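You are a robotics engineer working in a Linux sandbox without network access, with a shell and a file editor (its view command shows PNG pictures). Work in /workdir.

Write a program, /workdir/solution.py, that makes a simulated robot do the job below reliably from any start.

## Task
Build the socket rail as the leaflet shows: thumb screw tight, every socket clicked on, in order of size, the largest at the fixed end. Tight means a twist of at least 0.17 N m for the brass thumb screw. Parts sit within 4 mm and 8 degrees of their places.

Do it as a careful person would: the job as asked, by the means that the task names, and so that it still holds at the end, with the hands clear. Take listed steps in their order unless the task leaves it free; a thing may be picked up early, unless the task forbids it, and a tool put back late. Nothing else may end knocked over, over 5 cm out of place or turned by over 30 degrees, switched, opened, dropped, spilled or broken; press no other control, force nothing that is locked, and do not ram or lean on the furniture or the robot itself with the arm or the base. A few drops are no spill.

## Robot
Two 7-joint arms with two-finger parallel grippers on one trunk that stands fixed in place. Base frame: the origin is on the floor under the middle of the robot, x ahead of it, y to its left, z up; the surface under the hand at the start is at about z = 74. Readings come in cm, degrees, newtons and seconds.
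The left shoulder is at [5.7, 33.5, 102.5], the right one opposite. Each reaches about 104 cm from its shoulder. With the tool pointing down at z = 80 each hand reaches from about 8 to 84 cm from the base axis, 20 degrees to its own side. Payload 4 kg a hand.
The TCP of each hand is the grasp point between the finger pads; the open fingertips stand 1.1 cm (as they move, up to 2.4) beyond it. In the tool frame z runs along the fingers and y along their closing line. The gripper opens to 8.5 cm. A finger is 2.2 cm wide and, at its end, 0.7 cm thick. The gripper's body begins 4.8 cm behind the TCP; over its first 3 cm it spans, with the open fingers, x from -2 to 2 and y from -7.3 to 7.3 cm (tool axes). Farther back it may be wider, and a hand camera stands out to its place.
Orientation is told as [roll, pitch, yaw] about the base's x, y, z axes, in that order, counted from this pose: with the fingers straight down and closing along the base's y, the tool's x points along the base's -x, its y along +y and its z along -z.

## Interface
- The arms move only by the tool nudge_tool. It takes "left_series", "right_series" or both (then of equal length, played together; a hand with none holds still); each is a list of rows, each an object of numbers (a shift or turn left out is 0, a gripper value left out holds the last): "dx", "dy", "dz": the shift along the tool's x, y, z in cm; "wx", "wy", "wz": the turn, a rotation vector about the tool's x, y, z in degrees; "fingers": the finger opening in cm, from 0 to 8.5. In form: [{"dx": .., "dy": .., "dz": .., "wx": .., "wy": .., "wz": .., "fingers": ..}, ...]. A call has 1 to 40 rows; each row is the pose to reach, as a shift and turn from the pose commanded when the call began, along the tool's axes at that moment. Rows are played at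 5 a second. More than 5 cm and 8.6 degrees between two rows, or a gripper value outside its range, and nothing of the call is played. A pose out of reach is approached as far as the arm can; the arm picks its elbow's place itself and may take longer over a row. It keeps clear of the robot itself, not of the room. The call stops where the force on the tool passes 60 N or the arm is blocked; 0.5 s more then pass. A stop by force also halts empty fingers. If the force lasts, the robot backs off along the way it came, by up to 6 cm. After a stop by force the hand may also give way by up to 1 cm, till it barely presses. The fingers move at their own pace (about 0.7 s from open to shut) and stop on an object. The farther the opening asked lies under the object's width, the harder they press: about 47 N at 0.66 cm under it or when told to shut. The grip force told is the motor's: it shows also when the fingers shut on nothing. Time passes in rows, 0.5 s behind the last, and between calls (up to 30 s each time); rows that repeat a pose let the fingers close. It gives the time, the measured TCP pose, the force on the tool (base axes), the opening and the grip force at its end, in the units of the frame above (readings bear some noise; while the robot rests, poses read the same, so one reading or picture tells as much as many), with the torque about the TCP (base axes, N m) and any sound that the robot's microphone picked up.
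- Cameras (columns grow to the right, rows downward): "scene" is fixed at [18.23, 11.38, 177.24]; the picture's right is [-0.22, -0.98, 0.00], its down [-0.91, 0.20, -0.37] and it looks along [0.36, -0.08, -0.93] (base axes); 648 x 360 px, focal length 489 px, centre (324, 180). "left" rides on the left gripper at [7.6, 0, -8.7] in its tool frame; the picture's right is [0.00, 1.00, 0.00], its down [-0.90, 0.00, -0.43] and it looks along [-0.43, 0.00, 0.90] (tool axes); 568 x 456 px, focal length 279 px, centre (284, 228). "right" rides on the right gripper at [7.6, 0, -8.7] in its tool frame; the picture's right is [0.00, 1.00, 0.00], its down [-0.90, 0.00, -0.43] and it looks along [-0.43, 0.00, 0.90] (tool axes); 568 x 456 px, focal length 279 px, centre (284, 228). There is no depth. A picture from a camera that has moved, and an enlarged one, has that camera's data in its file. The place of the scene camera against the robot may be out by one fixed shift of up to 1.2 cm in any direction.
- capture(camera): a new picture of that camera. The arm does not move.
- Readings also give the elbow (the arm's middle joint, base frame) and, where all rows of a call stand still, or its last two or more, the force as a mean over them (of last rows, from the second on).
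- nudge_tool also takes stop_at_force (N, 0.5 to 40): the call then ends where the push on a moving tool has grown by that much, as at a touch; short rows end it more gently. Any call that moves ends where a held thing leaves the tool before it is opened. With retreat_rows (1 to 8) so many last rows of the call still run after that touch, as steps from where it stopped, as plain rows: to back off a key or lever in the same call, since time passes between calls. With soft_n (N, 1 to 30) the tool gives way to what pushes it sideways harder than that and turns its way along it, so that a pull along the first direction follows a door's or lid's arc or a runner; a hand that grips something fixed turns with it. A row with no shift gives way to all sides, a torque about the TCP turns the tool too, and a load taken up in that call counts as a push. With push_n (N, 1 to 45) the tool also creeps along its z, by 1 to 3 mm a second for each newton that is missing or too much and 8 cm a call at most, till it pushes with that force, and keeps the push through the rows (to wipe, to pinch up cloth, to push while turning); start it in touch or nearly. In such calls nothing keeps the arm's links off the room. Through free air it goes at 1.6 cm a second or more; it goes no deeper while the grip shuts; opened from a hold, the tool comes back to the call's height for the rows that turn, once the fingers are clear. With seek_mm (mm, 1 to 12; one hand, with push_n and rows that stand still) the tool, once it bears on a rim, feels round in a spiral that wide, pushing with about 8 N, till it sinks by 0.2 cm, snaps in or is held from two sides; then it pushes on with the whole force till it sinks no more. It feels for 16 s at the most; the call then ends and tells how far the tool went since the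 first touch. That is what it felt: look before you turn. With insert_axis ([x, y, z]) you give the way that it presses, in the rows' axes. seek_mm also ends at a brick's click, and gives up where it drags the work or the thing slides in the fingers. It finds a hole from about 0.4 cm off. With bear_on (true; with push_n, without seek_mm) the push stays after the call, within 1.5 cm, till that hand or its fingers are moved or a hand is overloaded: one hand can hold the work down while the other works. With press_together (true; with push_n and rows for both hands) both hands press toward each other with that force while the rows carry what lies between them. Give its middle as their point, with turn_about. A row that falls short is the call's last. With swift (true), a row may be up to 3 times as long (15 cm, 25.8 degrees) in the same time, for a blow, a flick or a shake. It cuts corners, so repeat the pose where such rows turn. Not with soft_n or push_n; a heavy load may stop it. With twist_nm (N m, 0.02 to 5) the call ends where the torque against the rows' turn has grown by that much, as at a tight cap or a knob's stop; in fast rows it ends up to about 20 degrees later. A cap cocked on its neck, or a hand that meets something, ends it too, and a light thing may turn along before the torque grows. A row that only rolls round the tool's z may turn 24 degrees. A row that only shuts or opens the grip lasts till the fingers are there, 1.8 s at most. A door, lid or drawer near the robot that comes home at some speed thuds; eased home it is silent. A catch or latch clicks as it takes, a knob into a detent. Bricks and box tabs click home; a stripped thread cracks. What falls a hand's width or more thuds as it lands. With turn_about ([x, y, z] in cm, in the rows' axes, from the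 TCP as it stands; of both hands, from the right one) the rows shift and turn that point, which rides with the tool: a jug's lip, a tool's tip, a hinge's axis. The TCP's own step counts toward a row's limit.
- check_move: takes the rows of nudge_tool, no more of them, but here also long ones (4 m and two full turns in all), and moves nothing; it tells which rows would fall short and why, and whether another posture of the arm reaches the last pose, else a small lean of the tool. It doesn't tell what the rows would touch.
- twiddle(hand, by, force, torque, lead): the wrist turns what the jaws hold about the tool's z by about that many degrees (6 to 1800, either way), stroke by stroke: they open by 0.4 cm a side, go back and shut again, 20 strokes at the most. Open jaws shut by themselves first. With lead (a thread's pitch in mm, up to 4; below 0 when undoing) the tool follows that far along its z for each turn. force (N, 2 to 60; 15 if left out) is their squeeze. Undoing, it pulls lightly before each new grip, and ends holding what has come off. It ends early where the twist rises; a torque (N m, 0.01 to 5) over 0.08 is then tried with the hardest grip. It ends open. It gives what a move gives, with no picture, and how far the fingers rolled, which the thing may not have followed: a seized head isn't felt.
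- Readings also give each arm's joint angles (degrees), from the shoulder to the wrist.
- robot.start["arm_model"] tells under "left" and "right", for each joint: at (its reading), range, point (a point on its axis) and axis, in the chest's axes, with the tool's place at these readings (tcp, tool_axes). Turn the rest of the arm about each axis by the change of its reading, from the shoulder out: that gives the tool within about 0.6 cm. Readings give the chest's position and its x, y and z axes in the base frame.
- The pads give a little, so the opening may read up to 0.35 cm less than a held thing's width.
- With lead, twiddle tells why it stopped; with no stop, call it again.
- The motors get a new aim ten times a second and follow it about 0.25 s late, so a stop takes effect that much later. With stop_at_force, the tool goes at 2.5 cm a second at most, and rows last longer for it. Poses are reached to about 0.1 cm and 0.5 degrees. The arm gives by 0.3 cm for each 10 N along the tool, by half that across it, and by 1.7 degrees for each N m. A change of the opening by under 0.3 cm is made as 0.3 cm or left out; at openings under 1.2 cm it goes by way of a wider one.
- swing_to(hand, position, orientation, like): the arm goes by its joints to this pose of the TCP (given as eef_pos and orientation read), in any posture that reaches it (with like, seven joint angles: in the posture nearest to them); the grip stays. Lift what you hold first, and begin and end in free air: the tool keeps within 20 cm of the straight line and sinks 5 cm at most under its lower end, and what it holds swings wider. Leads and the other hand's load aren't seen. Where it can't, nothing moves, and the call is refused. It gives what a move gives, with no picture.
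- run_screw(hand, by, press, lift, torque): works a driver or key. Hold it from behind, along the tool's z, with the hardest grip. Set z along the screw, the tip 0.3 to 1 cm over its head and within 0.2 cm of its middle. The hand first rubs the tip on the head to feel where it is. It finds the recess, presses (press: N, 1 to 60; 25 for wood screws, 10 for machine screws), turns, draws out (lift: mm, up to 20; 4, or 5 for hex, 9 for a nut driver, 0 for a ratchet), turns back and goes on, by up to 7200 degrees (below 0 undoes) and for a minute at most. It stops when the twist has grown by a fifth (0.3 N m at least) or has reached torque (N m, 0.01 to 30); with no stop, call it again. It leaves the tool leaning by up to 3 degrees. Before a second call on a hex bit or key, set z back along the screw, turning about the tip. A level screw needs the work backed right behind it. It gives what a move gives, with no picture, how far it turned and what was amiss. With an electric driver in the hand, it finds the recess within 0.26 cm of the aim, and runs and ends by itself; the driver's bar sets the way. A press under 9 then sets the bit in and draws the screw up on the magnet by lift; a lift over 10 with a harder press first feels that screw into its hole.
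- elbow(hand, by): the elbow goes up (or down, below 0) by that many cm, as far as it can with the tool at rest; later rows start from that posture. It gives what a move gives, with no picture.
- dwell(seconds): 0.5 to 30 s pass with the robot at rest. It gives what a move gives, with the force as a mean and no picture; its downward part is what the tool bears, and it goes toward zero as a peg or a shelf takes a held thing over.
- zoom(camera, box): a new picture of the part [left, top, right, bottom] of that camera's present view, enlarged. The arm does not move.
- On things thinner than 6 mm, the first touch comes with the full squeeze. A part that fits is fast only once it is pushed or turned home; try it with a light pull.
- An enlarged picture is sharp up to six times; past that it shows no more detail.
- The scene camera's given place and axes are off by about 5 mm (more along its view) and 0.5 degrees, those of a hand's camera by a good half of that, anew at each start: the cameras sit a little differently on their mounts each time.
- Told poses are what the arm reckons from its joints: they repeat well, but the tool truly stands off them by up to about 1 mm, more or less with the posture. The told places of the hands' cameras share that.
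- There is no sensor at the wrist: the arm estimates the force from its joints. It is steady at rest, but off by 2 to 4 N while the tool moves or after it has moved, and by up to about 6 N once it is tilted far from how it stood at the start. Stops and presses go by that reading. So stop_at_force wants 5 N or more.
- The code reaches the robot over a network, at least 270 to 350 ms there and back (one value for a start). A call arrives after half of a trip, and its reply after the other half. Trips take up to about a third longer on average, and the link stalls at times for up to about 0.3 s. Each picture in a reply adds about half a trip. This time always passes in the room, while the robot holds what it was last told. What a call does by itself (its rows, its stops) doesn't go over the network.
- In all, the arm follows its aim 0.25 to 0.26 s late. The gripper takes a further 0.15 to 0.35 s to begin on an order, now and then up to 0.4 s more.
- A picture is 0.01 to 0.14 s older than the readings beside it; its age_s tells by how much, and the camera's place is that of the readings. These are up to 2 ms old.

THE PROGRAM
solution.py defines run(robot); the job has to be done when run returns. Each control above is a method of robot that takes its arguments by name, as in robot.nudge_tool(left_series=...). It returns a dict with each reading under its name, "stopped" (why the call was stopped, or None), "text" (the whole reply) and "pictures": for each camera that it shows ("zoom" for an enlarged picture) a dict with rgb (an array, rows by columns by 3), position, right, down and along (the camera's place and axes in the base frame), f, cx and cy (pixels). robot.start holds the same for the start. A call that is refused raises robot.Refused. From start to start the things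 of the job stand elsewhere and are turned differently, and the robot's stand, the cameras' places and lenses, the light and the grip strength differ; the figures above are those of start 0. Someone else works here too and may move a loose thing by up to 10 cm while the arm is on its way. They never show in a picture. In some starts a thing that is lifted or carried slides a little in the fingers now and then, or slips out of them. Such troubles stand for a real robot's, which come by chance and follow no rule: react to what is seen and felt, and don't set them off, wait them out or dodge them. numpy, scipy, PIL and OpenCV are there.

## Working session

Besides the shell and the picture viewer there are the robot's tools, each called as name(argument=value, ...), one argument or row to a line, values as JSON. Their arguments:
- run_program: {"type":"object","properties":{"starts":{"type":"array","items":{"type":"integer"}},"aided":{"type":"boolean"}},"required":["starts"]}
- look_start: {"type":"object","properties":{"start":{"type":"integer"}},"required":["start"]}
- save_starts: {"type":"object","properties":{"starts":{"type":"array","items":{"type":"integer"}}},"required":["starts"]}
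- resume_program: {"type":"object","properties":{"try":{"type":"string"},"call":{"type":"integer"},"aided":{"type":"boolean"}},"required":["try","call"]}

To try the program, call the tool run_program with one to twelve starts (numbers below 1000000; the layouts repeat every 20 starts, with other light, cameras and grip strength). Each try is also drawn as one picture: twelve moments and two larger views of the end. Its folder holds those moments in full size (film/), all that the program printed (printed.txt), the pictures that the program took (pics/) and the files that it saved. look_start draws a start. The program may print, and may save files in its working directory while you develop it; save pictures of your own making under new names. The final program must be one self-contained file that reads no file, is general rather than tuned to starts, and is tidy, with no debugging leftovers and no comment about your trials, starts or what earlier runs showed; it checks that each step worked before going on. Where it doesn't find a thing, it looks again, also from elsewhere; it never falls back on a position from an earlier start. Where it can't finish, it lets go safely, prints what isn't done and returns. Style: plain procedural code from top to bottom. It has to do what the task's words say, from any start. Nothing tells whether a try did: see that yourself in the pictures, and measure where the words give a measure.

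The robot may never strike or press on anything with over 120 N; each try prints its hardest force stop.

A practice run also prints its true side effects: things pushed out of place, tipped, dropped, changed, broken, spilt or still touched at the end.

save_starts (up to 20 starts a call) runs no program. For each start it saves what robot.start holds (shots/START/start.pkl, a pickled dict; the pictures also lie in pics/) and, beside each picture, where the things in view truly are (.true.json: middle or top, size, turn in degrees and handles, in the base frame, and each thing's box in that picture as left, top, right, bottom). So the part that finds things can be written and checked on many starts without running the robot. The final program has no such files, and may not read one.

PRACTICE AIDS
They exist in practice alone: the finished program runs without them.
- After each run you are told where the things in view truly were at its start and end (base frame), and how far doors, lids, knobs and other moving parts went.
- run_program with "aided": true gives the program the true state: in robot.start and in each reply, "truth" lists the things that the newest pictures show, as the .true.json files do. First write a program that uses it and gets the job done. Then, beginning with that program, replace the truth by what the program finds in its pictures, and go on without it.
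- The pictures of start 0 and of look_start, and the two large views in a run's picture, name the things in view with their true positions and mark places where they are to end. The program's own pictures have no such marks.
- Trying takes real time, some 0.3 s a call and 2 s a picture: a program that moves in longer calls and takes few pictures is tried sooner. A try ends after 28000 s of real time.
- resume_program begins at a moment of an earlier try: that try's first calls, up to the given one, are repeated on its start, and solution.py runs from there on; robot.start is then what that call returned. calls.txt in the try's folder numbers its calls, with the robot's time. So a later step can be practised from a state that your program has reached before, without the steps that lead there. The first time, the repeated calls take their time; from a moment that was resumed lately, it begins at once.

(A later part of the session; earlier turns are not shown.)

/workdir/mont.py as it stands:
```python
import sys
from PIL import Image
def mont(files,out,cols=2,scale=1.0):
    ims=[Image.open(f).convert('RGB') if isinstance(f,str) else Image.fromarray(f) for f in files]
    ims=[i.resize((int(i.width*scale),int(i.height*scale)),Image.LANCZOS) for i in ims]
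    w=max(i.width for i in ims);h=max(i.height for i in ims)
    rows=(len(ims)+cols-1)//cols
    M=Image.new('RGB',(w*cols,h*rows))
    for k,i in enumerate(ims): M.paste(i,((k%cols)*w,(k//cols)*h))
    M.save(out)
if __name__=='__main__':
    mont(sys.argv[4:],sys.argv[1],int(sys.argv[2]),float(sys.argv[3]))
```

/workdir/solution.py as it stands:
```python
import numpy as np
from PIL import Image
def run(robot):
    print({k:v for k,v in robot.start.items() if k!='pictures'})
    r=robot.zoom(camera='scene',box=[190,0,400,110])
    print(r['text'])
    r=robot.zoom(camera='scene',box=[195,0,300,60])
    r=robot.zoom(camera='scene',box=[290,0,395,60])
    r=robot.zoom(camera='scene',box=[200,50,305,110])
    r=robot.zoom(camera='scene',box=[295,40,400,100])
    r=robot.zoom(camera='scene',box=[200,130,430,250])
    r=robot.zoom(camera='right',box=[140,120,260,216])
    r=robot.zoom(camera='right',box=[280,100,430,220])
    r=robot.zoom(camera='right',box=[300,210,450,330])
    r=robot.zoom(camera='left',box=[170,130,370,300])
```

View /workdir/m1.png

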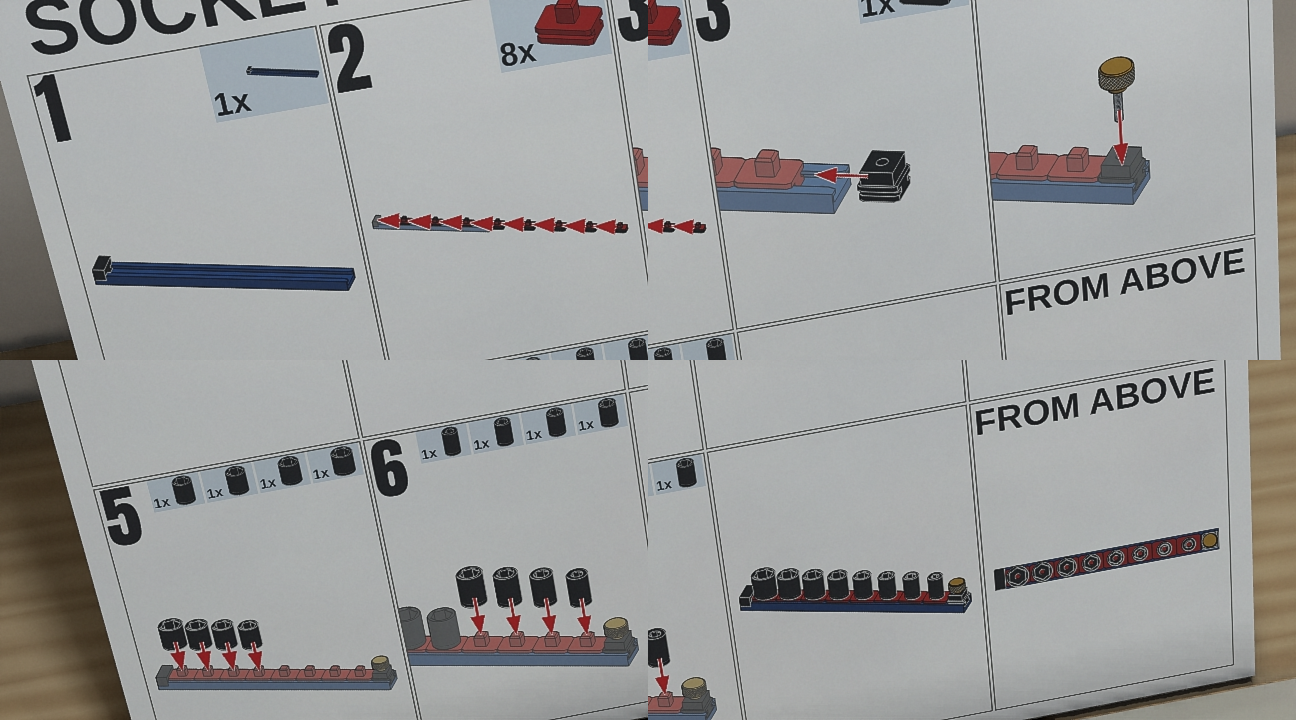

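View /workdir/m2.png

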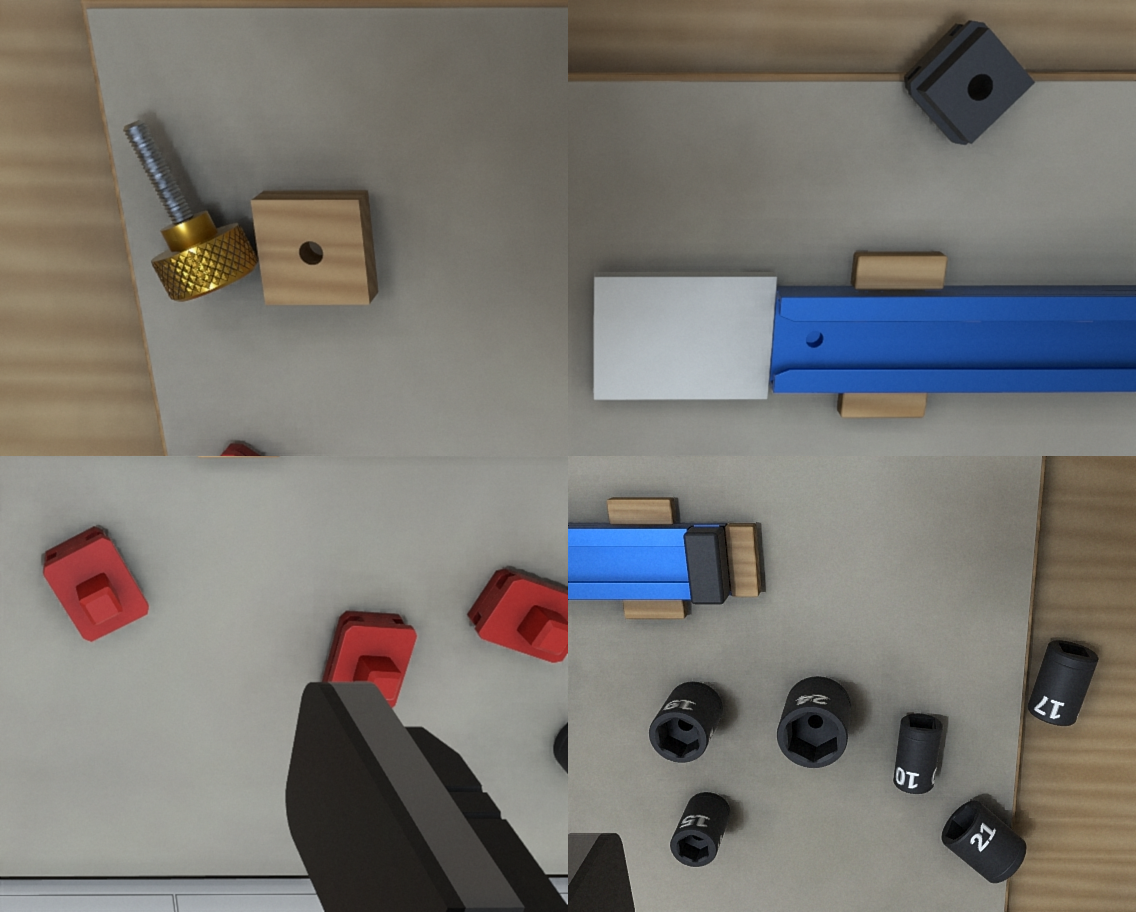

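```bash
cd /workdir; cat > t1.py <<'E'
import pickle,json,numpy as np
from mont import mont
S=[pickle.load(open(f'shots/{i}/start.pkl','rb')) for i in range(20)]
print(S[0].keys())
for k in range(0,20,10):
    mont([s['pictures']['scene']['rgb'] for s in S[k:k+10]],f'sc{k}.png',3,1)
for i in range(20):
    seen={}
    for c in ['scene','right','left']:
        for t in json.load(open(f'shots/{i}/pics/000_{c}.true.json'))['things']:
            seen[(t['name'],tuple(t['centre']))]=t
    print('---',i,S[i]['left_eef_pos'],S[i]['right_eef_pos'],S[i]['chest position'],S[i]['pictures']['scene']['position'],S[i]['pictures']['scene']['f'],S[i]['pictures']['left']['f'])
    print(' | '.join(f"{t['name'].replace(' millimetre impact socket','').replace('red rail ','').replace('black rail ','')} {t['centre'][0]:.0f},{t['centre'][1]:.0f},{t['foot_top_z'][0]} t{t['tilt']}" for t in seen.values()))
E
python3 t1.py
```

```text
dict_keys(['stopped', 'text', 'time', 'left_eef_pos', 'left_orientation', 'left_ft_force', 'left_moment', 'left_grip_width', 'left_grip_force', 'left_joint angles', 'left_elbow', 'right_eef_pos', 'right_orientation', 'right_ft_force', 'right_moment', 'right_grip_width', 'right_grip_force', 'right_joint angles', 'right_elbow', 'chest position', 'chest axes', 'pictures', 'arm_model'])
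--- 0 [53.05, 30.59, 102.87] [50.94, -18.93, 101.63] [-0.0, 0.02, 102.48] [ 18.23  11.38 177.24] 488.7 279.0
clip 66,-2,75.2 t0 | clip 73,0,75.2 t0 | clip 68,-37,74.0 t0 | clip 60,-31,75.2 t0 | clip 62,-13,75.2 t0 | clip 64,4,75.2 t0 | clip 70,-28,75.2 t0 | clip 79,-30,73.9 t30 | stop 46,-7,75.2 t0 | twenty-four 62,27,75.2 t0 | twenty-two 70,8,75.2 t0 | twenty-one 70,36,75.2 t91 | nineteen 62,20,75.2 t0 | seventeen 61,40,74.0 t90 | fifteen 69,20,75.2 t0 | thirteen 61,11,75.2 t90
--- 1 [48.03, 25.42, 99.36] [50.01, -21.27, 100.42] [0.01, -0.0, 102.49] [ 19.14  -4.86 181.86] 455.4 279.0
clip 68,4,75.2 t0 | clip 65,-11,75.2 t0 | clip 75,-28,75.2 t0 | clip 76,-38,75.2 t0 | clip 74,-18,75.2 t0 | clip 64,-4,75.2 t0 | clip 61,-40,73.9 t32 | clip 66,-34,75.2 t0 | stop 44,-26,73.9 t29 | twenty-four 64,22,75.2 t0 | twenty-two 69,8,75.2 t0 | twenty-one 68,35,73.9 t90 | nineteen 60,14,75.2 t91 | seventeen 61,32,75.2 t90 | fifteen 72,15,75.2 t90 | thirteen 62,6,75.2 t90
--- 2 [43.29, 15.43, 109.32] [51.05, -18.63, 100.14] [-0.01, -0.03, 102.47] [ 33.32   1.3  182.07] 467.3 279.0
clip 58,-26,75.2 t0 | clip 68,-19,75.2 t0 | clip 63,-31,75.2 t0 | clip 73,-27,75.2 t0 | clip 73,3,75.2 t0 | clip 68,-7,75.2 t0 | clip 75,-33,75.2 t0 | clip 59,-38,75.2 t0 | stop 48,-10,75.2 t0 | twenty-four 62,22,75.2 t0 | twenty-two 71,10,75.2 t0 | twenty-one 66,34,73.9 t116 | nineteen 62,15,75.2 t0 | seventeen 53,40,73.7 t90 | fifteen 69,15,75.2 t0 | thirteen 63,4,75.2 t90
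--- 3 [52.11, 15.21, 99.97] [47.61, -26.15, 101.11] [0.01, -0.01, 102.49] [ 35.1  -20.85 179.76] 407.0 279.0
clip 66,-20,75.2 t0 | clip 71,-29,75.2 t0 | clip 64,-40,75.2 t0 | clip 75,-39,75.2 t0 | clip 63,-8,75.2 t0 | clip 73,-8,75.2 t0 | clip 59,-38,75.2 t0 | clip 59,-44,75.2 t0 | stop 43,-16,73.8 t101 | twenty-four 62,17,75.2 t0 | twenty-two 65,2,75.2 t0 | twenty-one 72,26,75.2 t91 | nineteen 59,11,75.2 t91 | seventeen 63,27,75.2 t90 | fifteen 69,10,75.2 t0 | thirteen 59,5,75.2 t90
--- 4 [48.27, 24.99, 103.39] [44.24, -12.48, 108.07] [-0.01, -0.0, 102.48] [  11.66 -106.12  122.49] 494.5 279.0
clip 74,-14,75.2 t0 | clip 67,2,75.2 t0 | clip 59,-21,75.2 t0 | clip 65,-29,75.2 t0 | clip 74,0,75.2 t0 | clip 61,4,75.2 t0 | clip 68,-18,75.2 t0 | clip 73,-25,75.2 t0 | stop 56,-32,73.8 t101 | twenty-four 61,34,75.2 t0 | twenty-two 67,14,75.2 t0 | twenty-one 70,40,75.2 t91 | nineteen 60,26,75.2 t91 | seventeen 59,41,75.2 t90 | fifteen 69,28,75.2 t90 | thirteen 59,18,75.2 t90
--- 5 [48.34, 24.88, 101.55] [50.67, -19.56, 100.24] [-0.01, -0.01, 102.48] [ 32.19 -82.64 120.31] 494.5 279.0
clip 65,-13,75.2 t0 | clip 71,-18,75.2 t0 | clip 62,-23,75.2 t0 | clip 67,-28,75.2 t0 | clip 66,7,75.2 t0 | clip 62,-1,75.2 t0 | clip 73,-35,73.8 t34 | clip 68,-34,75.2 t0 | stop 56,-35,73.9 t31 | twenty-four 60,26,75.2 t0 | twenty-two 73,18,75.2 t0 | twenty-one 68,38,75.2 t91 | nineteen 62,20,75.2 t0 | seventeen 65,32,75.2 t90 | fifteen 68,22,75.2 t90 | thirteen 63,15,75.2 t90
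--- 6 [49.73, 21.86, 99.4] [41.56, -19.68, 107.97] [0.0, -0.04, 102.48] [ 17.5  -63.34 157.06] 469.4 279.0
clip 66,-9,75.2 t0 | clip 76,-15,75.2 t0 | clip 70,-46,73.9 t18 | clip 64,-39,75.2 t0 | clip 78,-5,75.2 t0 | clip 70,-20,75.2 t0 | clip 76,-34,75.2 t0 | clip 84,-40,73.9 t26 | stop 48,-34,74.0 t0 | twenty-four 67,17,75.2 t0 | twenty-two 76,0,75.2 t0 | twenty-one 73,37,73.5 t90 | nineteen 64,8,75.2 t91 | seventeen 64,23,75.2 t90 | fifteen 76,10,75.2 t90 | thirteen 67,4,75.2 t0
--- 7 [46.92, 27.43, 103.24] [50.01, -21.24, 102.13] [0.01, -0.01, 102.47] [ 21.88  22.51 219.36] 494.5 279.0
clip 75,-2,75.2 t0 | clip 67,-16,75.2 t0 | clip 82,-30,75.2 t0 | clip 66,-31,75.2 t0 | clip 66,3,75.2 t0 | clip 79,-13,75.2 t0 | clip 68,-39,75.2 t0 | clip 80,-40,73.9 t32 | stop 48,-26,73.8 t101 | twenty-four 69,21,75.2 t0 | twenty-two 74,11,75.2 t0 | twenty-one 72,32,75.2 t91 | nineteen 67,15,75.2 t0 | seventeen 71,42,73.7 t90 | fifteen 74,15,75.2 t0 | thirteen 69,9,75.2 t90
--- 8 [47.89, 25.7, 106.28] [44.2, -12.5, 107.77] [0.01, -0.01, 102.47] [  -9.76 -120.26  191.67] 494.5 279.0
clip 65,-9,75.2 t0 | clip 65,-21,75.2 t0 | clip 81,-28,75.2 t0 | clip 70,-33,75.2 t0 | clip 73,-4,75.2 t0 | clip 78,-19,75.2 t0 | clip 66,-39,75.2 t0 | clip 82,-36,75.2 t0 | stop 52,-12,75.2 t0 | twenty-four 64,23,75.2 t0 | twenty-two 72,7,75.2 t0 | twenty-one 73,27,75.2 t91 | nineteen 65,15,75.2 t91 | seventeen 67,28,75.2 t0 | fifteen 78,16,75.2 t90 | thirteen 66,10,75.2 t90
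--- 9 [41.59, 19.62, 108.08] [49.82, -21.8, 104.34] [-0.01, 0.0, 102.47] [  -8.64 -100.85  131.44] 494.5 279.0
clip 62,-6,75.2 t0 | clip 75,-5,75.2 t0 | clip 74,-35,75.2 t0 | clip 63,-37,75.2 t0 | clip 70,2,75.2 t0 | clip 68,-25,75.2 t0 | clip 74,-27,75.2 t0 | clip 60,-28,75.2 t0 | stop 57,-35,75.2 t0 | twenty-four 62,22,75.2 t0 | twenty-two 72,11,75.2 t0 | twenty-one 68,38,73.9 t90 | nineteen 60,16,75.2 t91 | seventeen 60,29,75.2 t90 | fifteen 69,15,75.2 t0 | thirteen 59,9,75.2 t90
--- 10 [46.53, 28.28, 101.4] [52.84, -12.66, 99.78] [-0.01, 0.0, 102.5] [ 13.34 -68.04 138.23] 422.2 279.0
clip 62,3,75.2 t0 | clip 60,-13,75.2 t0 | clip 66,-31,73.9 t32 | clip 76,-30,73.8 t33 | clip 63,9,75.2 t0 | clip 73,-9,75.2 t0 | clip 57,-31,74.0 t0 | clip 65,-23,75.2 t0 | stop 42,-9,73.8 t104 | twenty-four 63,33,75.2 t0 | twenty-two 70,14,75.2 t0 | twenty-one 68,39,75.2 t91 | nineteen 62,25,75.2 t0 | seventeen 62,41,75.2 t90 | fifteen 68,22,75.2 t90 | thirteen 61,19,75.2 t90
--- 11 [48.06, 25.33, 101.31] [42.14, -18.3, 108.7] [0.0, 0.0, 102.48] [ 31.48   2.64 181.57] 494.5 279.0
clip 75,-6,75.2 t0 | clip 71,-15,75.2 t0 | clip 58,-19,75.2 t0 | clip 79,-22,73.8 t30 | clip 64,-8,75.2 t0 | clip 74,8,75.2 t0 | clip 74,-31,74.0 t0 | clip 68,-21,75.2 t0 | stop 56,-29,75.2 t0 | twenty-four 60,36,75.2 t0 | twenty-two 67,15,75.2 t0 | nineteen 62,25,75.2 t0 | seventeen 61,45,74.0 t110 | fifteen 72,23,75.2 t90 | thirteen 61,20,75.2 t90 | ten 68,34,75.2 t90
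--- 12 [45.24, 30.05, 107.76] [45.44, -6.95, 105.57] [-0.01, -0.0, 102.5] [ 28.41 -59.94 150.22] 433.2 279.0
clip 64,-12,75.2 t0 | clip 72,14,75.2 t0 | clip 67,-20,75.2 t0 | clip 83,-27,75.2 t0 | clip 79,14,75.2 t0 | clip 64,5,75.2 t0 | clip 68,-27,75.2 t0 | clip 76,-30,73.8 t35 | stop 52,-6,75.2 t0 | twenty-four 67,32,75.2 t0 | twenty-two 74,18,75.2 t0 | twenty-one 72,41,75.2 t91 | nineteen 67,25,75.2 t0 | seventeen 64,38,75.2 t90 | fifteen 72,24,75.2 t90 | thirteen 65,20,75.2 t90
--- 13 [42.74, 16.96, 107.86] [49.47, -22.54, 101.32] [-0.02, 0.0, 102.49] [ 36.96  46.97 162.75] 456.8 279.0
clip 71,-2,75.2 t0 | clip 62,-15,75.2 t0 | clip 66,-31,75.2 t0 | clip 74,-29,75.2 t0 | clip 66,-6,75.2 t0 | clip 70,-18,75.2 t0 | clip 62,-36,75.2 t0 | clip 68,-41,74.0 t0 | stop 55,-27,75.2 t0 | twenty-four 64,24,75.2 t0 | twenty-two 71,7,75.2 t0 | twenty-one 73,32,75.2 t91 | nineteen 60,16,75.2 t91 | seventeen 59,32,75.2 t90 | fifteen 68,17,75.2 t90 | thirteen 61,4,75.2 t90
--- 14 [47.33, 26.52, 102.25] [49.93, -21.38, 101.9] [-0.01, -0.0, 102.47] [ 36.14  13.69 180.06] 494.5 279.0
clip 65,-2,75.2 t0 | clip 69,4,75.2 t0 | clip 62,-33,75.2 t0 | clip 75,-22,75.2 t0 | clip 63,-9,75.2 t0 | clip 72,-15,75.2 t0 | clip 60,-28,75.2 t0 | clip 68,-22,75.2 t0 | stop 42,-16,74.0 t0 | twenty-four 62,27,75.2 t0 | twenty-two 71,9,75.2 t0 | twenty-one 69,36,75.2 t91 | nineteen 60,18,75.2 t91 | seventeen 62,37,75.2 t90 | fifteen 70,14,75.2 t90 | thirteen 63,9,75.2 t90
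--- 15 [49.12, 23.29, 104.19] [42.83, -16.78, 106.46] [-0.01, 0.0, 102.49] [  -7.66 -125.27  182.27] 494.5 279.0
clip 64,-16,75.2 t0 | clip 77,-8,75.2 t0 | clip 64,-26,75.2 t0 | clip 70,-37,75.2 t0 | clip 79,-17,75.2 t0 | clip 68,-4,75.2 t0 | clip 82,-30,75.2 t0 | clip 77,-34,75.2 t0 | stop 48,-20,74.0 t0 | twenty-four 66,26,75.2 t0 | twenty-two 75,6,75.2 t0 | twenty-one 74,27,75.2 t91 | nineteen 68,14,75.2 t91 | seventeen 70,34,74.0 t114 | fifteen 74,15,75.2 t0 | thirteen 64,6,75.2 t90
--- 16 [43.23, 15.72, 109.28] [51.34, -17.85, 101.49] [0.01, -0.01, 102.48] [ 36.18   2.37 181.88] 494.5 279.0
clip 73,-5,75.2 t0 | clip 75,-21,75.2 t0 | clip 70,-40,73.9 t28 | clip 63,-39,75.2 t0 | clip 60,2,75.2 t0 | clip 63,-5,75.2 t0 | clip 76,-33,75.2 t0 | clip 70,-26,75.2 t0 | stop 53,-25,75.2 t0 | twenty-four 60,23,75.2 t0 | twenty-two 73,11,75.2 t0 | twenty-one 73,34,73.7 t64 | nineteen 62,15,75.2 t0 | seventeen 66,31,75.2 t91 | fifteen 69,15,75.2 t0 | thirteen 64,11,75.2 t90
--- 17 [49.19, 23.11, 101.56] [50.99, -18.78, 102.25] [-0.01, 0.0, 102.47] [ -4.47 -92.88 150.9 ] 494.5 279.0
clip 75,9,75.2 t0 | clip 68,2,75.2 t0 | clip 68,-26,75.2 t0 | clip 59,-36,73.9 t24 | clip 60,-14,75.2 t0 | clip 65,-20,75.2 t0 | clip 74,-27,75.2 t0 | clip 67,-36,73.9 t37 | stop 50,-19,75.2 t0 | twenty-four 62,27,75.2 t0 | twenty-two 72,14,75.2 t0 | twenty-one 70,37,75.2 t91 | nineteen 60,19,75.2 t91 | seventeen 60,38,75.2 t90 | fifteen 64,19,75.2 t90 | thirteen 62,11,75.2 t90
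--- 18 [41.37, 20.12, 108.41] [45.21, -8.05, 108.54] [-0.01, 0.01, 102.48] [ 37.76 -40.58 164.26] 421.3 279.0
clip 65,-11,75.2 t0 | clip 72,3,75.2 t0 | clip 70,-18,75.2 t0 | clip 68,-28,75.2 t0 | clip 78,16,75.2 t0 | clip 69,-3,75.2 t0 | clip 79,-28,75.2 t0 | clip 84,-19,73.9 t26 | stop 62,-22,75.2 t0 | twenty-four 67,32,75.2 t0 | twenty-two 78,23,75.2 t0 | twenty-one 76,38,75.2 t91 | nineteen 68,26,75.2 t91 | seventeen 67,38,75.2 t0 | fifteen 74,25,75.2 t0 | thirteen 69,16,75.2 t90
--- 19 [49.65, 22.25, 101.56] [44.09, -13.05, 108.21] [-0.0, 0.02, 102.48] [ 24.82 -66.81 142.58] 480.8 279.0
clip 59,5,75.2 t0 | clip 69,-2,75.2 t0 | clip 61,-28,75.2 t0 | clip 74,-35,73.8 t31 | clip 64,12,75.2 t0 | clip 60,-14,75.2 t0 | clip 81,-23,73.3 t125 | clip 68,-24,75.2 t0 | stop 55,-23,75.2 t0 | twenty-four 60,28,75.2 t0 | twenty-two 71,12,75.2 t0 | twenty-one 67,40,73.5 t70 | nineteen 62,20,75.2 t0 | seventeen 60,36,75.2 t90 | fifteen 73,18,75.2 t90 | thirteen 60,11,75.2 t90
```

View /workdir/sc0.png

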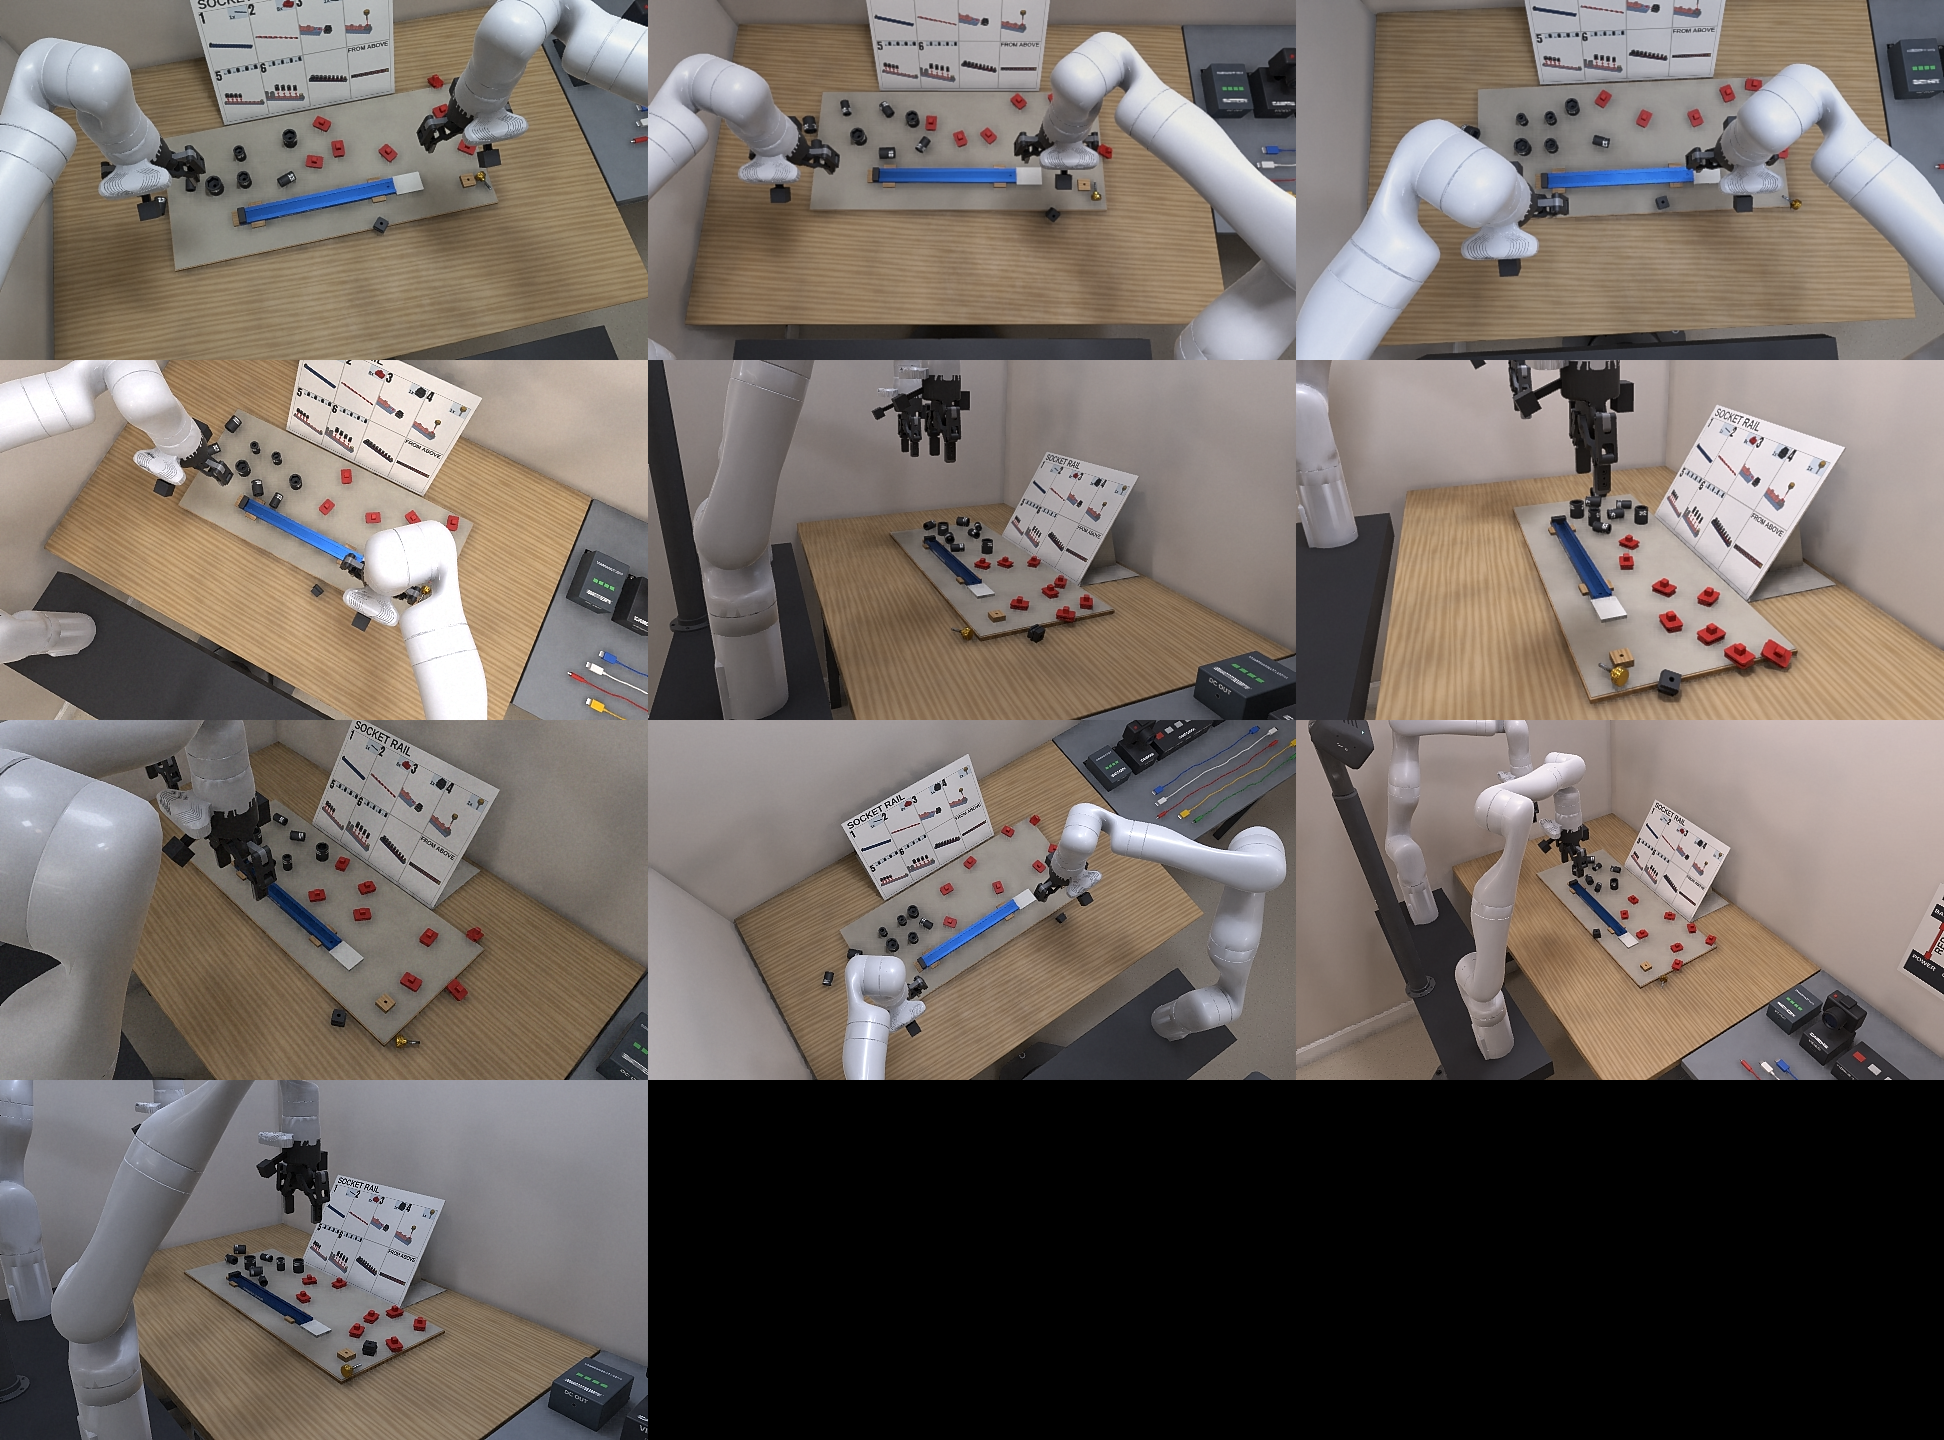

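View /workdir/sc10.png

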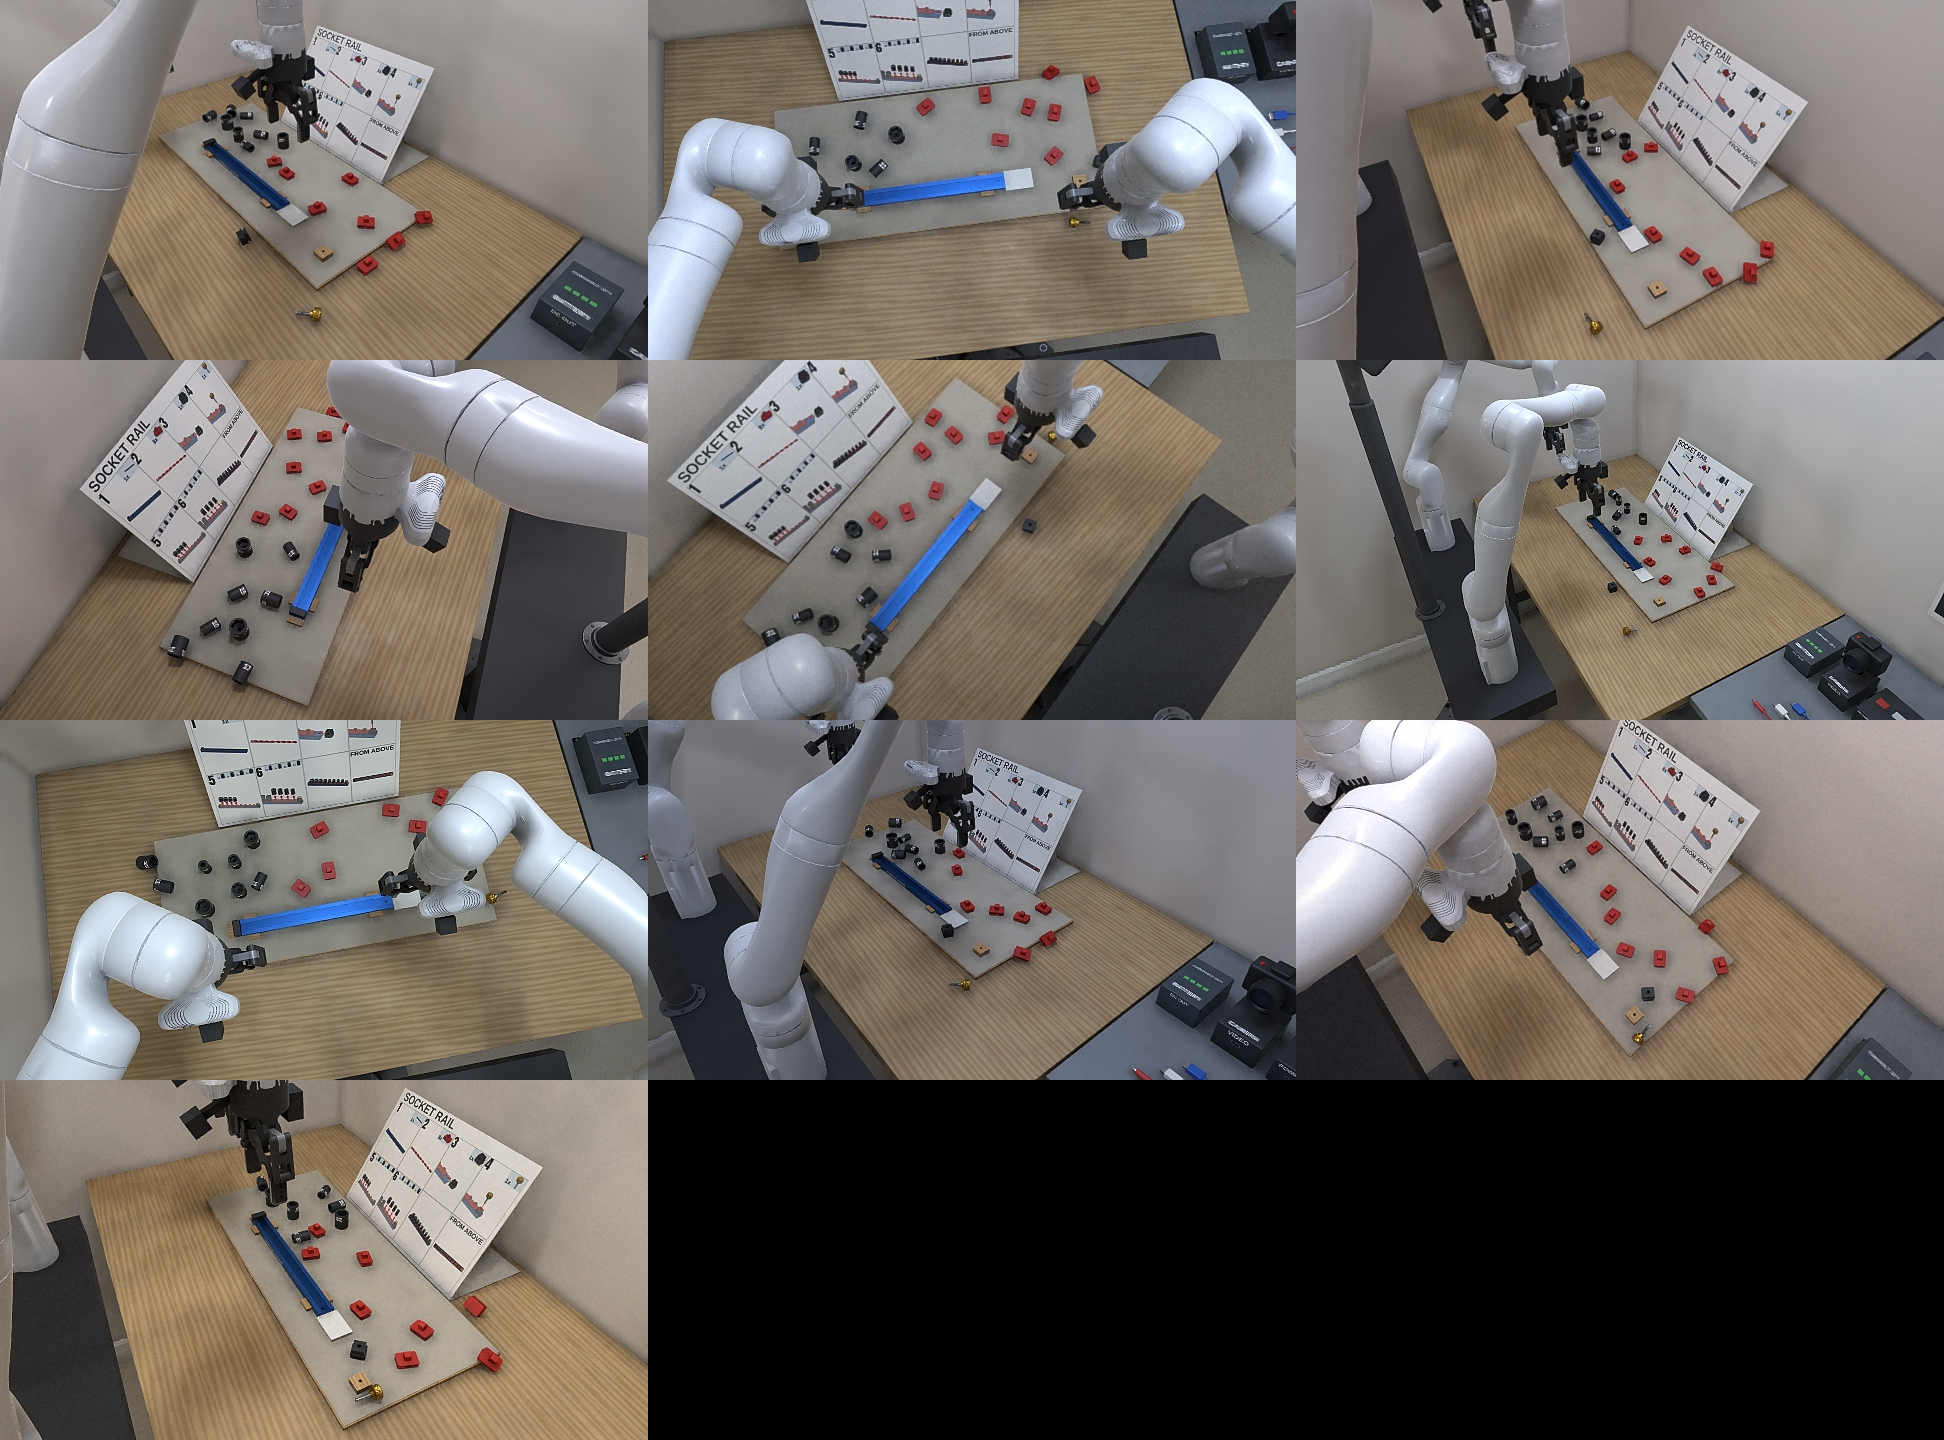

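```bash
cd /workdir; mkdir -p src; cat > src/base0.py <<'E'
import numpy as np, cv2, pickle
from scipy.spatial.transform import Rotation as Rot
R0=np.diag([-1.,1,-1])
S={}
def ori(rpy): return Rot.from_euler('xyz',rpy,degrees=True).as_matrix()@R0
def rpy(R): return Rot.from_matrix(R@R0).as_euler('xyz',degrees=True)
def rz(a): return Rot.from_euler('z',a,degrees=True).as_matrix()
def ry(a): return Rot.from_euler('y',a,degrees=True).as_matrix()
def rx(a): return Rot.from_euler('x',a,degrees=True).as_matrix()
def down(yaw,tilt=0): return rz(yaw)@ry(tilt)@R0
def init(robot): S['robot']=robot; S['r']=robot.start; S['log']=[]
def call(name,**k):
    r=getattr(S['robot'],name)(**k)
    if 'left_eef_pos' in r: S['r']=r
    return r
def pose(h): return np.array(S['r'][h+'_eef_pos']),ori(S['r'][h+'_orientation'])
def rows_to(h,way,fingers=None,step=4.5,turn=8):
    p0,Q0=pose(h); p,Q=p0,Q0; rows=[]
    for p1,Q1 in way:
        p1=np.array(p1,float); w=Rot.from_matrix(Q.T@Q1).as_rotvec()
        n=int(max(1,np.ceil(np.linalg.norm(p1-p)/step),np.ceil(np.degrees(np.linalg.norm(w))/turn)))
        for i in range(1,n+1):
            d=Q0.T@(p+(p1-p)*i/n-p0); v=Rot.from_matrix(Q0.T@Q@Rot.from_rotvec(w*i/n).as_matrix()).as_rotvec(degrees=True)
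            row=dict(zip(['dx','dy','dz','wx','wy','wz'],map(float,[*d,*v])))
            if fingers is not None: row['fingers']=fingers
            rows.append(row)
        p,Q=p1,Q1
    return rows
def move(h,p,Q=None,fingers=None,step=4.5,turn=8,**k):
    if Q is None: Q=pose(h)[1]
    rows=rows_to(h,[(p,Q)],fingers,step,turn)
    r=call('nudge_tool',**{h+'_series':rows[:40]},**k)
    if len(rows)>40 and not r['stopped']: return move(h,p,Q,fingers,step,turn,**k)
    return r
def grip(h,w,n=1):
    return call('nudge_tool',**{h+'_series':[{'fingers':w}]*n})
def show(h,tag=''):
    r=S['r']; print(tag,'t',r['time'],r[h+'_eef_pos'],r[h+'_orientation'],'F',r[h+'_ft_force'],'M',r[h+'_moment'],'w',r[h+'_grip_width'],r[h+'_grip_force'],r['stopped'],{k:v for k,v in r.items() if 'sound' in k or 'heard' in k})
CAM=np.array([7.6,0,-8.7]); ALONG=np.array([-.43,0,.903])
def camlook(h,target,dist,yaw,tilt=25.5):
    Q=down(yaw,tilt); return np.array(target)-Q@(CAM+dist*ALONG),Q
def zoomat(h,X,rad):
    p,Q=pose(h); c=p+Q@CAM; A=np.array([Q@[0,1,0],Q@[-.903,0,-.43],Q@ALONG]); v=A@(np.array(X)-c)
    u=279*v[:2]/v[2]+[284,228]; hh=max(38,279*rad/v[2]); hw=hh*568/456
    u=np.clip(u,[hw,hh],[568-hw,456-hh])
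    r=call('zoom',camera=h,box=[float(u[0]-hw),float(u[1]-hh),float(u[0]+hw),float(u[1]+hh)])
    keep(h,r['pictures']['zoom'],r); return r
def snap(h):
    r=call('capture',camera=h); keep(h,r['pictures'][h],r); return r
def keep(h,pic,r):
    S['log'].append(dict(hand=h,pic=pic,pose=pose(h),truth=r.get('truth'),r={k:v for k,v in S['r'].items() if k not in('pictures','text','truth')}))
def dump(): pickle.dump(S['log'],open('log.pkl','wb'))
E
cat > exp.sh <<'E'
#!/bin/bash
cat src/base0.py $1 > solution.py
E
chmod +x exp.sh
cat > e1.py <<'E'
import time
def run(robot):
    init(robot); h='right'
    t=time.time()
    p,Q=camlook(h,[52,-10,76],22,0,0)
    r=move(h,p,Q); print(r['text'],r['pictures'].keys(),time.time()-t, p)
    r=snap(h); print(r['text'],r.keys())
    r=zoomat(h,[52,-10,76],3); print(r['text'],r.keys())
    T=[62.3,-13,76.4]
    for yaw,tilt,d in [(0,25.5,20),(31,-30,17),(-59,-30,17),(31,0,17),(-59,0,17)]:
        p,Q=camlook(h,T,d,yaw,tilt); r=move(h,p,Q); show(h,str(p)); zoomat(h,T,2.5)
    T=[45.9,-7,76.3]
    for yaw,tilt,d in [(0,25.5,20),(47,-30,17),(-43,-30,17)]:
        p,Q=camlook(h,T,d,yaw,tilt); r=move(h,p,Q); show(h,str(p)); zoomat(h,T,2.5)
    T=[52.5,-12,76.3]
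    for yaw,tilt,d in [(0,25.5,20),(90,0,17),(90,-35,17),(0,-35,17)]:
        p,Q=camlook(h,T,d,yaw,tilt); r=move(h,p,Q); show(h,str(p)); zoomat(h,T,4)
    print(time.time()-t)
    dump()
E
./exp.sh e1.py
```

```text
(no output)
```

run_program(
  starts=[0],
  aided=true,
)

```text
start 0: the program ran to its end; ended at 46 s after 27 calls; force stops 0; side effects: none; picture: runs/003_start0/film.png
truly, at the start (base frame, cm): red rail clip middle [65.8, -2.1, 76.4], turned -4.0 degrees; red rail clip middle [72.9, 0.2, 76.4], turned 50.0 degrees; red rail clip middle [68.4, -36.6, 75.2], turned -107.0 degrees; red rail clip middle [59.8, -31.2, 76.4], turned 52.0 degrees; red rail clip middle [62.3, -13.0, 76.4], turned -149.0 degrees; red rail clip middle [63.7, 3.9, 76.4], turned -110.0 degrees; red rail clip middle [70.1, -28.3, 76.4], turned -80.0 degrees; red rail clip middle [78.8, -29.5, 76.0], turned -173.0 degrees; black rail stop middle [45.9, -7.0, 76.3], turned -133.0 degrees; twenty-four millimetre impact socket middle [62.2, 26.7, 77.1], turned -90.0 degrees; twenty-two millimetre impact socket middle [70.1, 8.3, 77.1], turned -36.0 degrees; twenty-one millimetre impact socket middle [69.9, 35.8, 76.7], turned -134.0 degrees; nineteen millimetre impact socket middle [62.2, 20.1, 77.1], turned -90.0 degrees; seventeen millimetre impact socket middle [60.8, 39.6, 75.3], turned -12.0 degrees; fifteen millimetre impact socket middle [68.8, 20.1, 77.1], turned -90.0 degrees; thirteen millimetre impact socket middle [60.7, 10.9, 76.4], turned -70.0 degrees
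truly, at the end (base frame, cm): red rail clip middle [65.8, -2.1, 76.4], turned -4.0 degrees; red rail clip middle [72.9, 0.2, 76.4], turned 50.0 degrees; red rail clip middle [68.4, -36.6, 75.2], turned -107.0 degrees; red rail clip middle [59.8, -31.2, 76.4], turned 52.0 degrees; red rail clip middle [62.3, -13.0, 76.4], turned -149.0 degrees; red rail clip middle [63.7, 3.9, 76.4], turned -110.0 degrees; red rail clip middle [70.1, -28.3, 76.4], turned -80.0 degrees; red rail clip middle [78.8, -29.5, 76.0], turned -173.0 degrees; black rail stop middle [45.9, -7.0, 76.3], turned -133.0 degrees; twenty-four millimetre impact socket middle [62.2, 26.7, 77.1], turned -90.0 degrees; twenty-two millimetre impact socket middle [70.1, 8.3, 77.1], turned -36.0 degrees; twenty-one millimetre impact socket middle [69.9, 35.8, 76.7], turned -134.0 degrees; nineteen millimetre impact socket middle [62.2, 20.1, 77.1], turned -90.0 degrees; seventeen millimetre impact socket middle [60.8, 39.6, 75.3], turned -12.0 degrees; fifteen millimetre impact socket middle [68.8, 20.1, 77.1], turned -90.0 degrees; thirteen millimetre impact socket middle [60.7, 10.9, 76.4], turned -70.0 degrees
-9.99, 87.15]
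right_orientation: [-0.2, 0.1, -0.2]
right_ft_force: [-1.7, -1.8, -0.7]
right_moment: [0.21, -0.25, 0.12]
right_grip_width: 8.52
right_grip_force: 0.0
right_joint angles: [2.1, 43.6, -43.7, 89.4, 33.2, 60.8, 125.2]
right_elbow: [34.69, -32.7, 133.2]
right joints allow a turn about the tool's z of: [360.0, -70.0]
chest position: [-0.01, 0.02, 102.48]
chest axes: [[1.0, 0.0, 0.0001], [0.0, 1.0, 0.0], [-0.0001, 0.0, 1.0]] dict_keys([]) 0.8619482517242432 [ 50.14  -10.     87.166]
taken dict_keys(['stopped', 'text', 'taken', 'truth', 'pictures'])
5.98 times; it has an f, cx and cy of its own dict_keys(['stopped', 'text', '5.98 times; it has an f, cx and cy of its own', 'truth', 'pictures'])
[ 65.42699858 -13.          85.27870936] t 5.5 [63.7, -12.56, 85.46] [0.3, 22.4, 0.2] F [-2.2, -1.5, 1.8] M [0.1, -0.46, -0.05] w 8.52 0.0 None {}
[ 59.66476545 -14.58340866  82.30493496] t 9.3 [59.63, -14.67, 82.41] [-0.3, -29.8, 31.4] F [0.7, -3.2, -1.6] M [0.55, 0.06, 0.38] w 8.52 0.0 None {}
[ 60.71659134 -10.36476545  82.30493496] t 13.4 [60.81, -10.3, 82.28] [0.0, -29.6, -59.1] F [-3.5, -1.3, -1.7] M [0.0, -0.45, 0.38] w 8.52 0.2 None {}
[ 62.54857852 -12.85063896  83.051     ] t 17.4 [62.54, -12.96, 83.08] [-0.2, 0.0, 31.1] F [-1.1, -0.7, -0.7] M [-0.02, -0.12, 0.1] w 8.52 0.0 None {}
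[ 62.44936104 -13.24857852  83.051     ] t 21.3 [62.43, -13.14, 83.04] [0.2, -0.1, -59.1] F [-0.1, -2.1, -1.0] M [0.33, 0.05, 0.07] w 8.52 0.1 None {}
[49.02699858 -7.         85.17870936] t 24.4 [49.08, -7.13, 85.27] [0.2, 25.6, 0.3] F [-1.3, -1.0, -0.3] M [0.05, -0.28, -0.11] w 8.52 0.0 None {}
[43.80329655 -9.24843918 82.20493496] t 28.5 [43.73, -9.17, 82.2] [0.1, -29.9, 46.7] F [0.8, -2.3, 0.9] M [0.34, 0.08, 0.22] w 8.52 0.1 None {}
[43.65156082 -4.90329655 82.20493496] t 32.5 [43.68, -4.84, 82.14] [-0.2, -29.8, -43.1] F [-1.9, -2.7, -1.5] M [0.25, -0.33, 0.44] w 8.52 0.0 None {}
[ 55.62699858 -12.          85.17870936] t 35.8 [55.58, -11.93, 85.33] [0.2, 25.4, 0.1] F [-1.7, -0.7, -0.2] M [0.02, -0.2, -0.04] w 8.52 0.2 None {}
[ 52.5   -11.71   82.951] t 39.8 [53.07, -11.87, 83.4] [3.3, 5.1, 71.6] F [-1.2, -1.1, -1.6] M [0.06, -0.31, 0.1] w 8.52 0.1 None {}
[ 52.5        -15.57730279  81.91451741] t 41.4 [52.91, -12.02, 83.31] [3.0, 3.2, 72.0] F [-0.6, -0.3, 0.5] M [-0.02, -0.05, 0.13] w 8.52 0.1 None {}
[ 48.92269721 -12.          81.91451741] t 45.2 [48.94, -11.95, 81.97] [0.1, -34.9, 0.2] F [1.5, -0.9, 0.3] M [0.17, 0.2, 0.27] w 8.52 0.0 None {}
30.127650260925293
```

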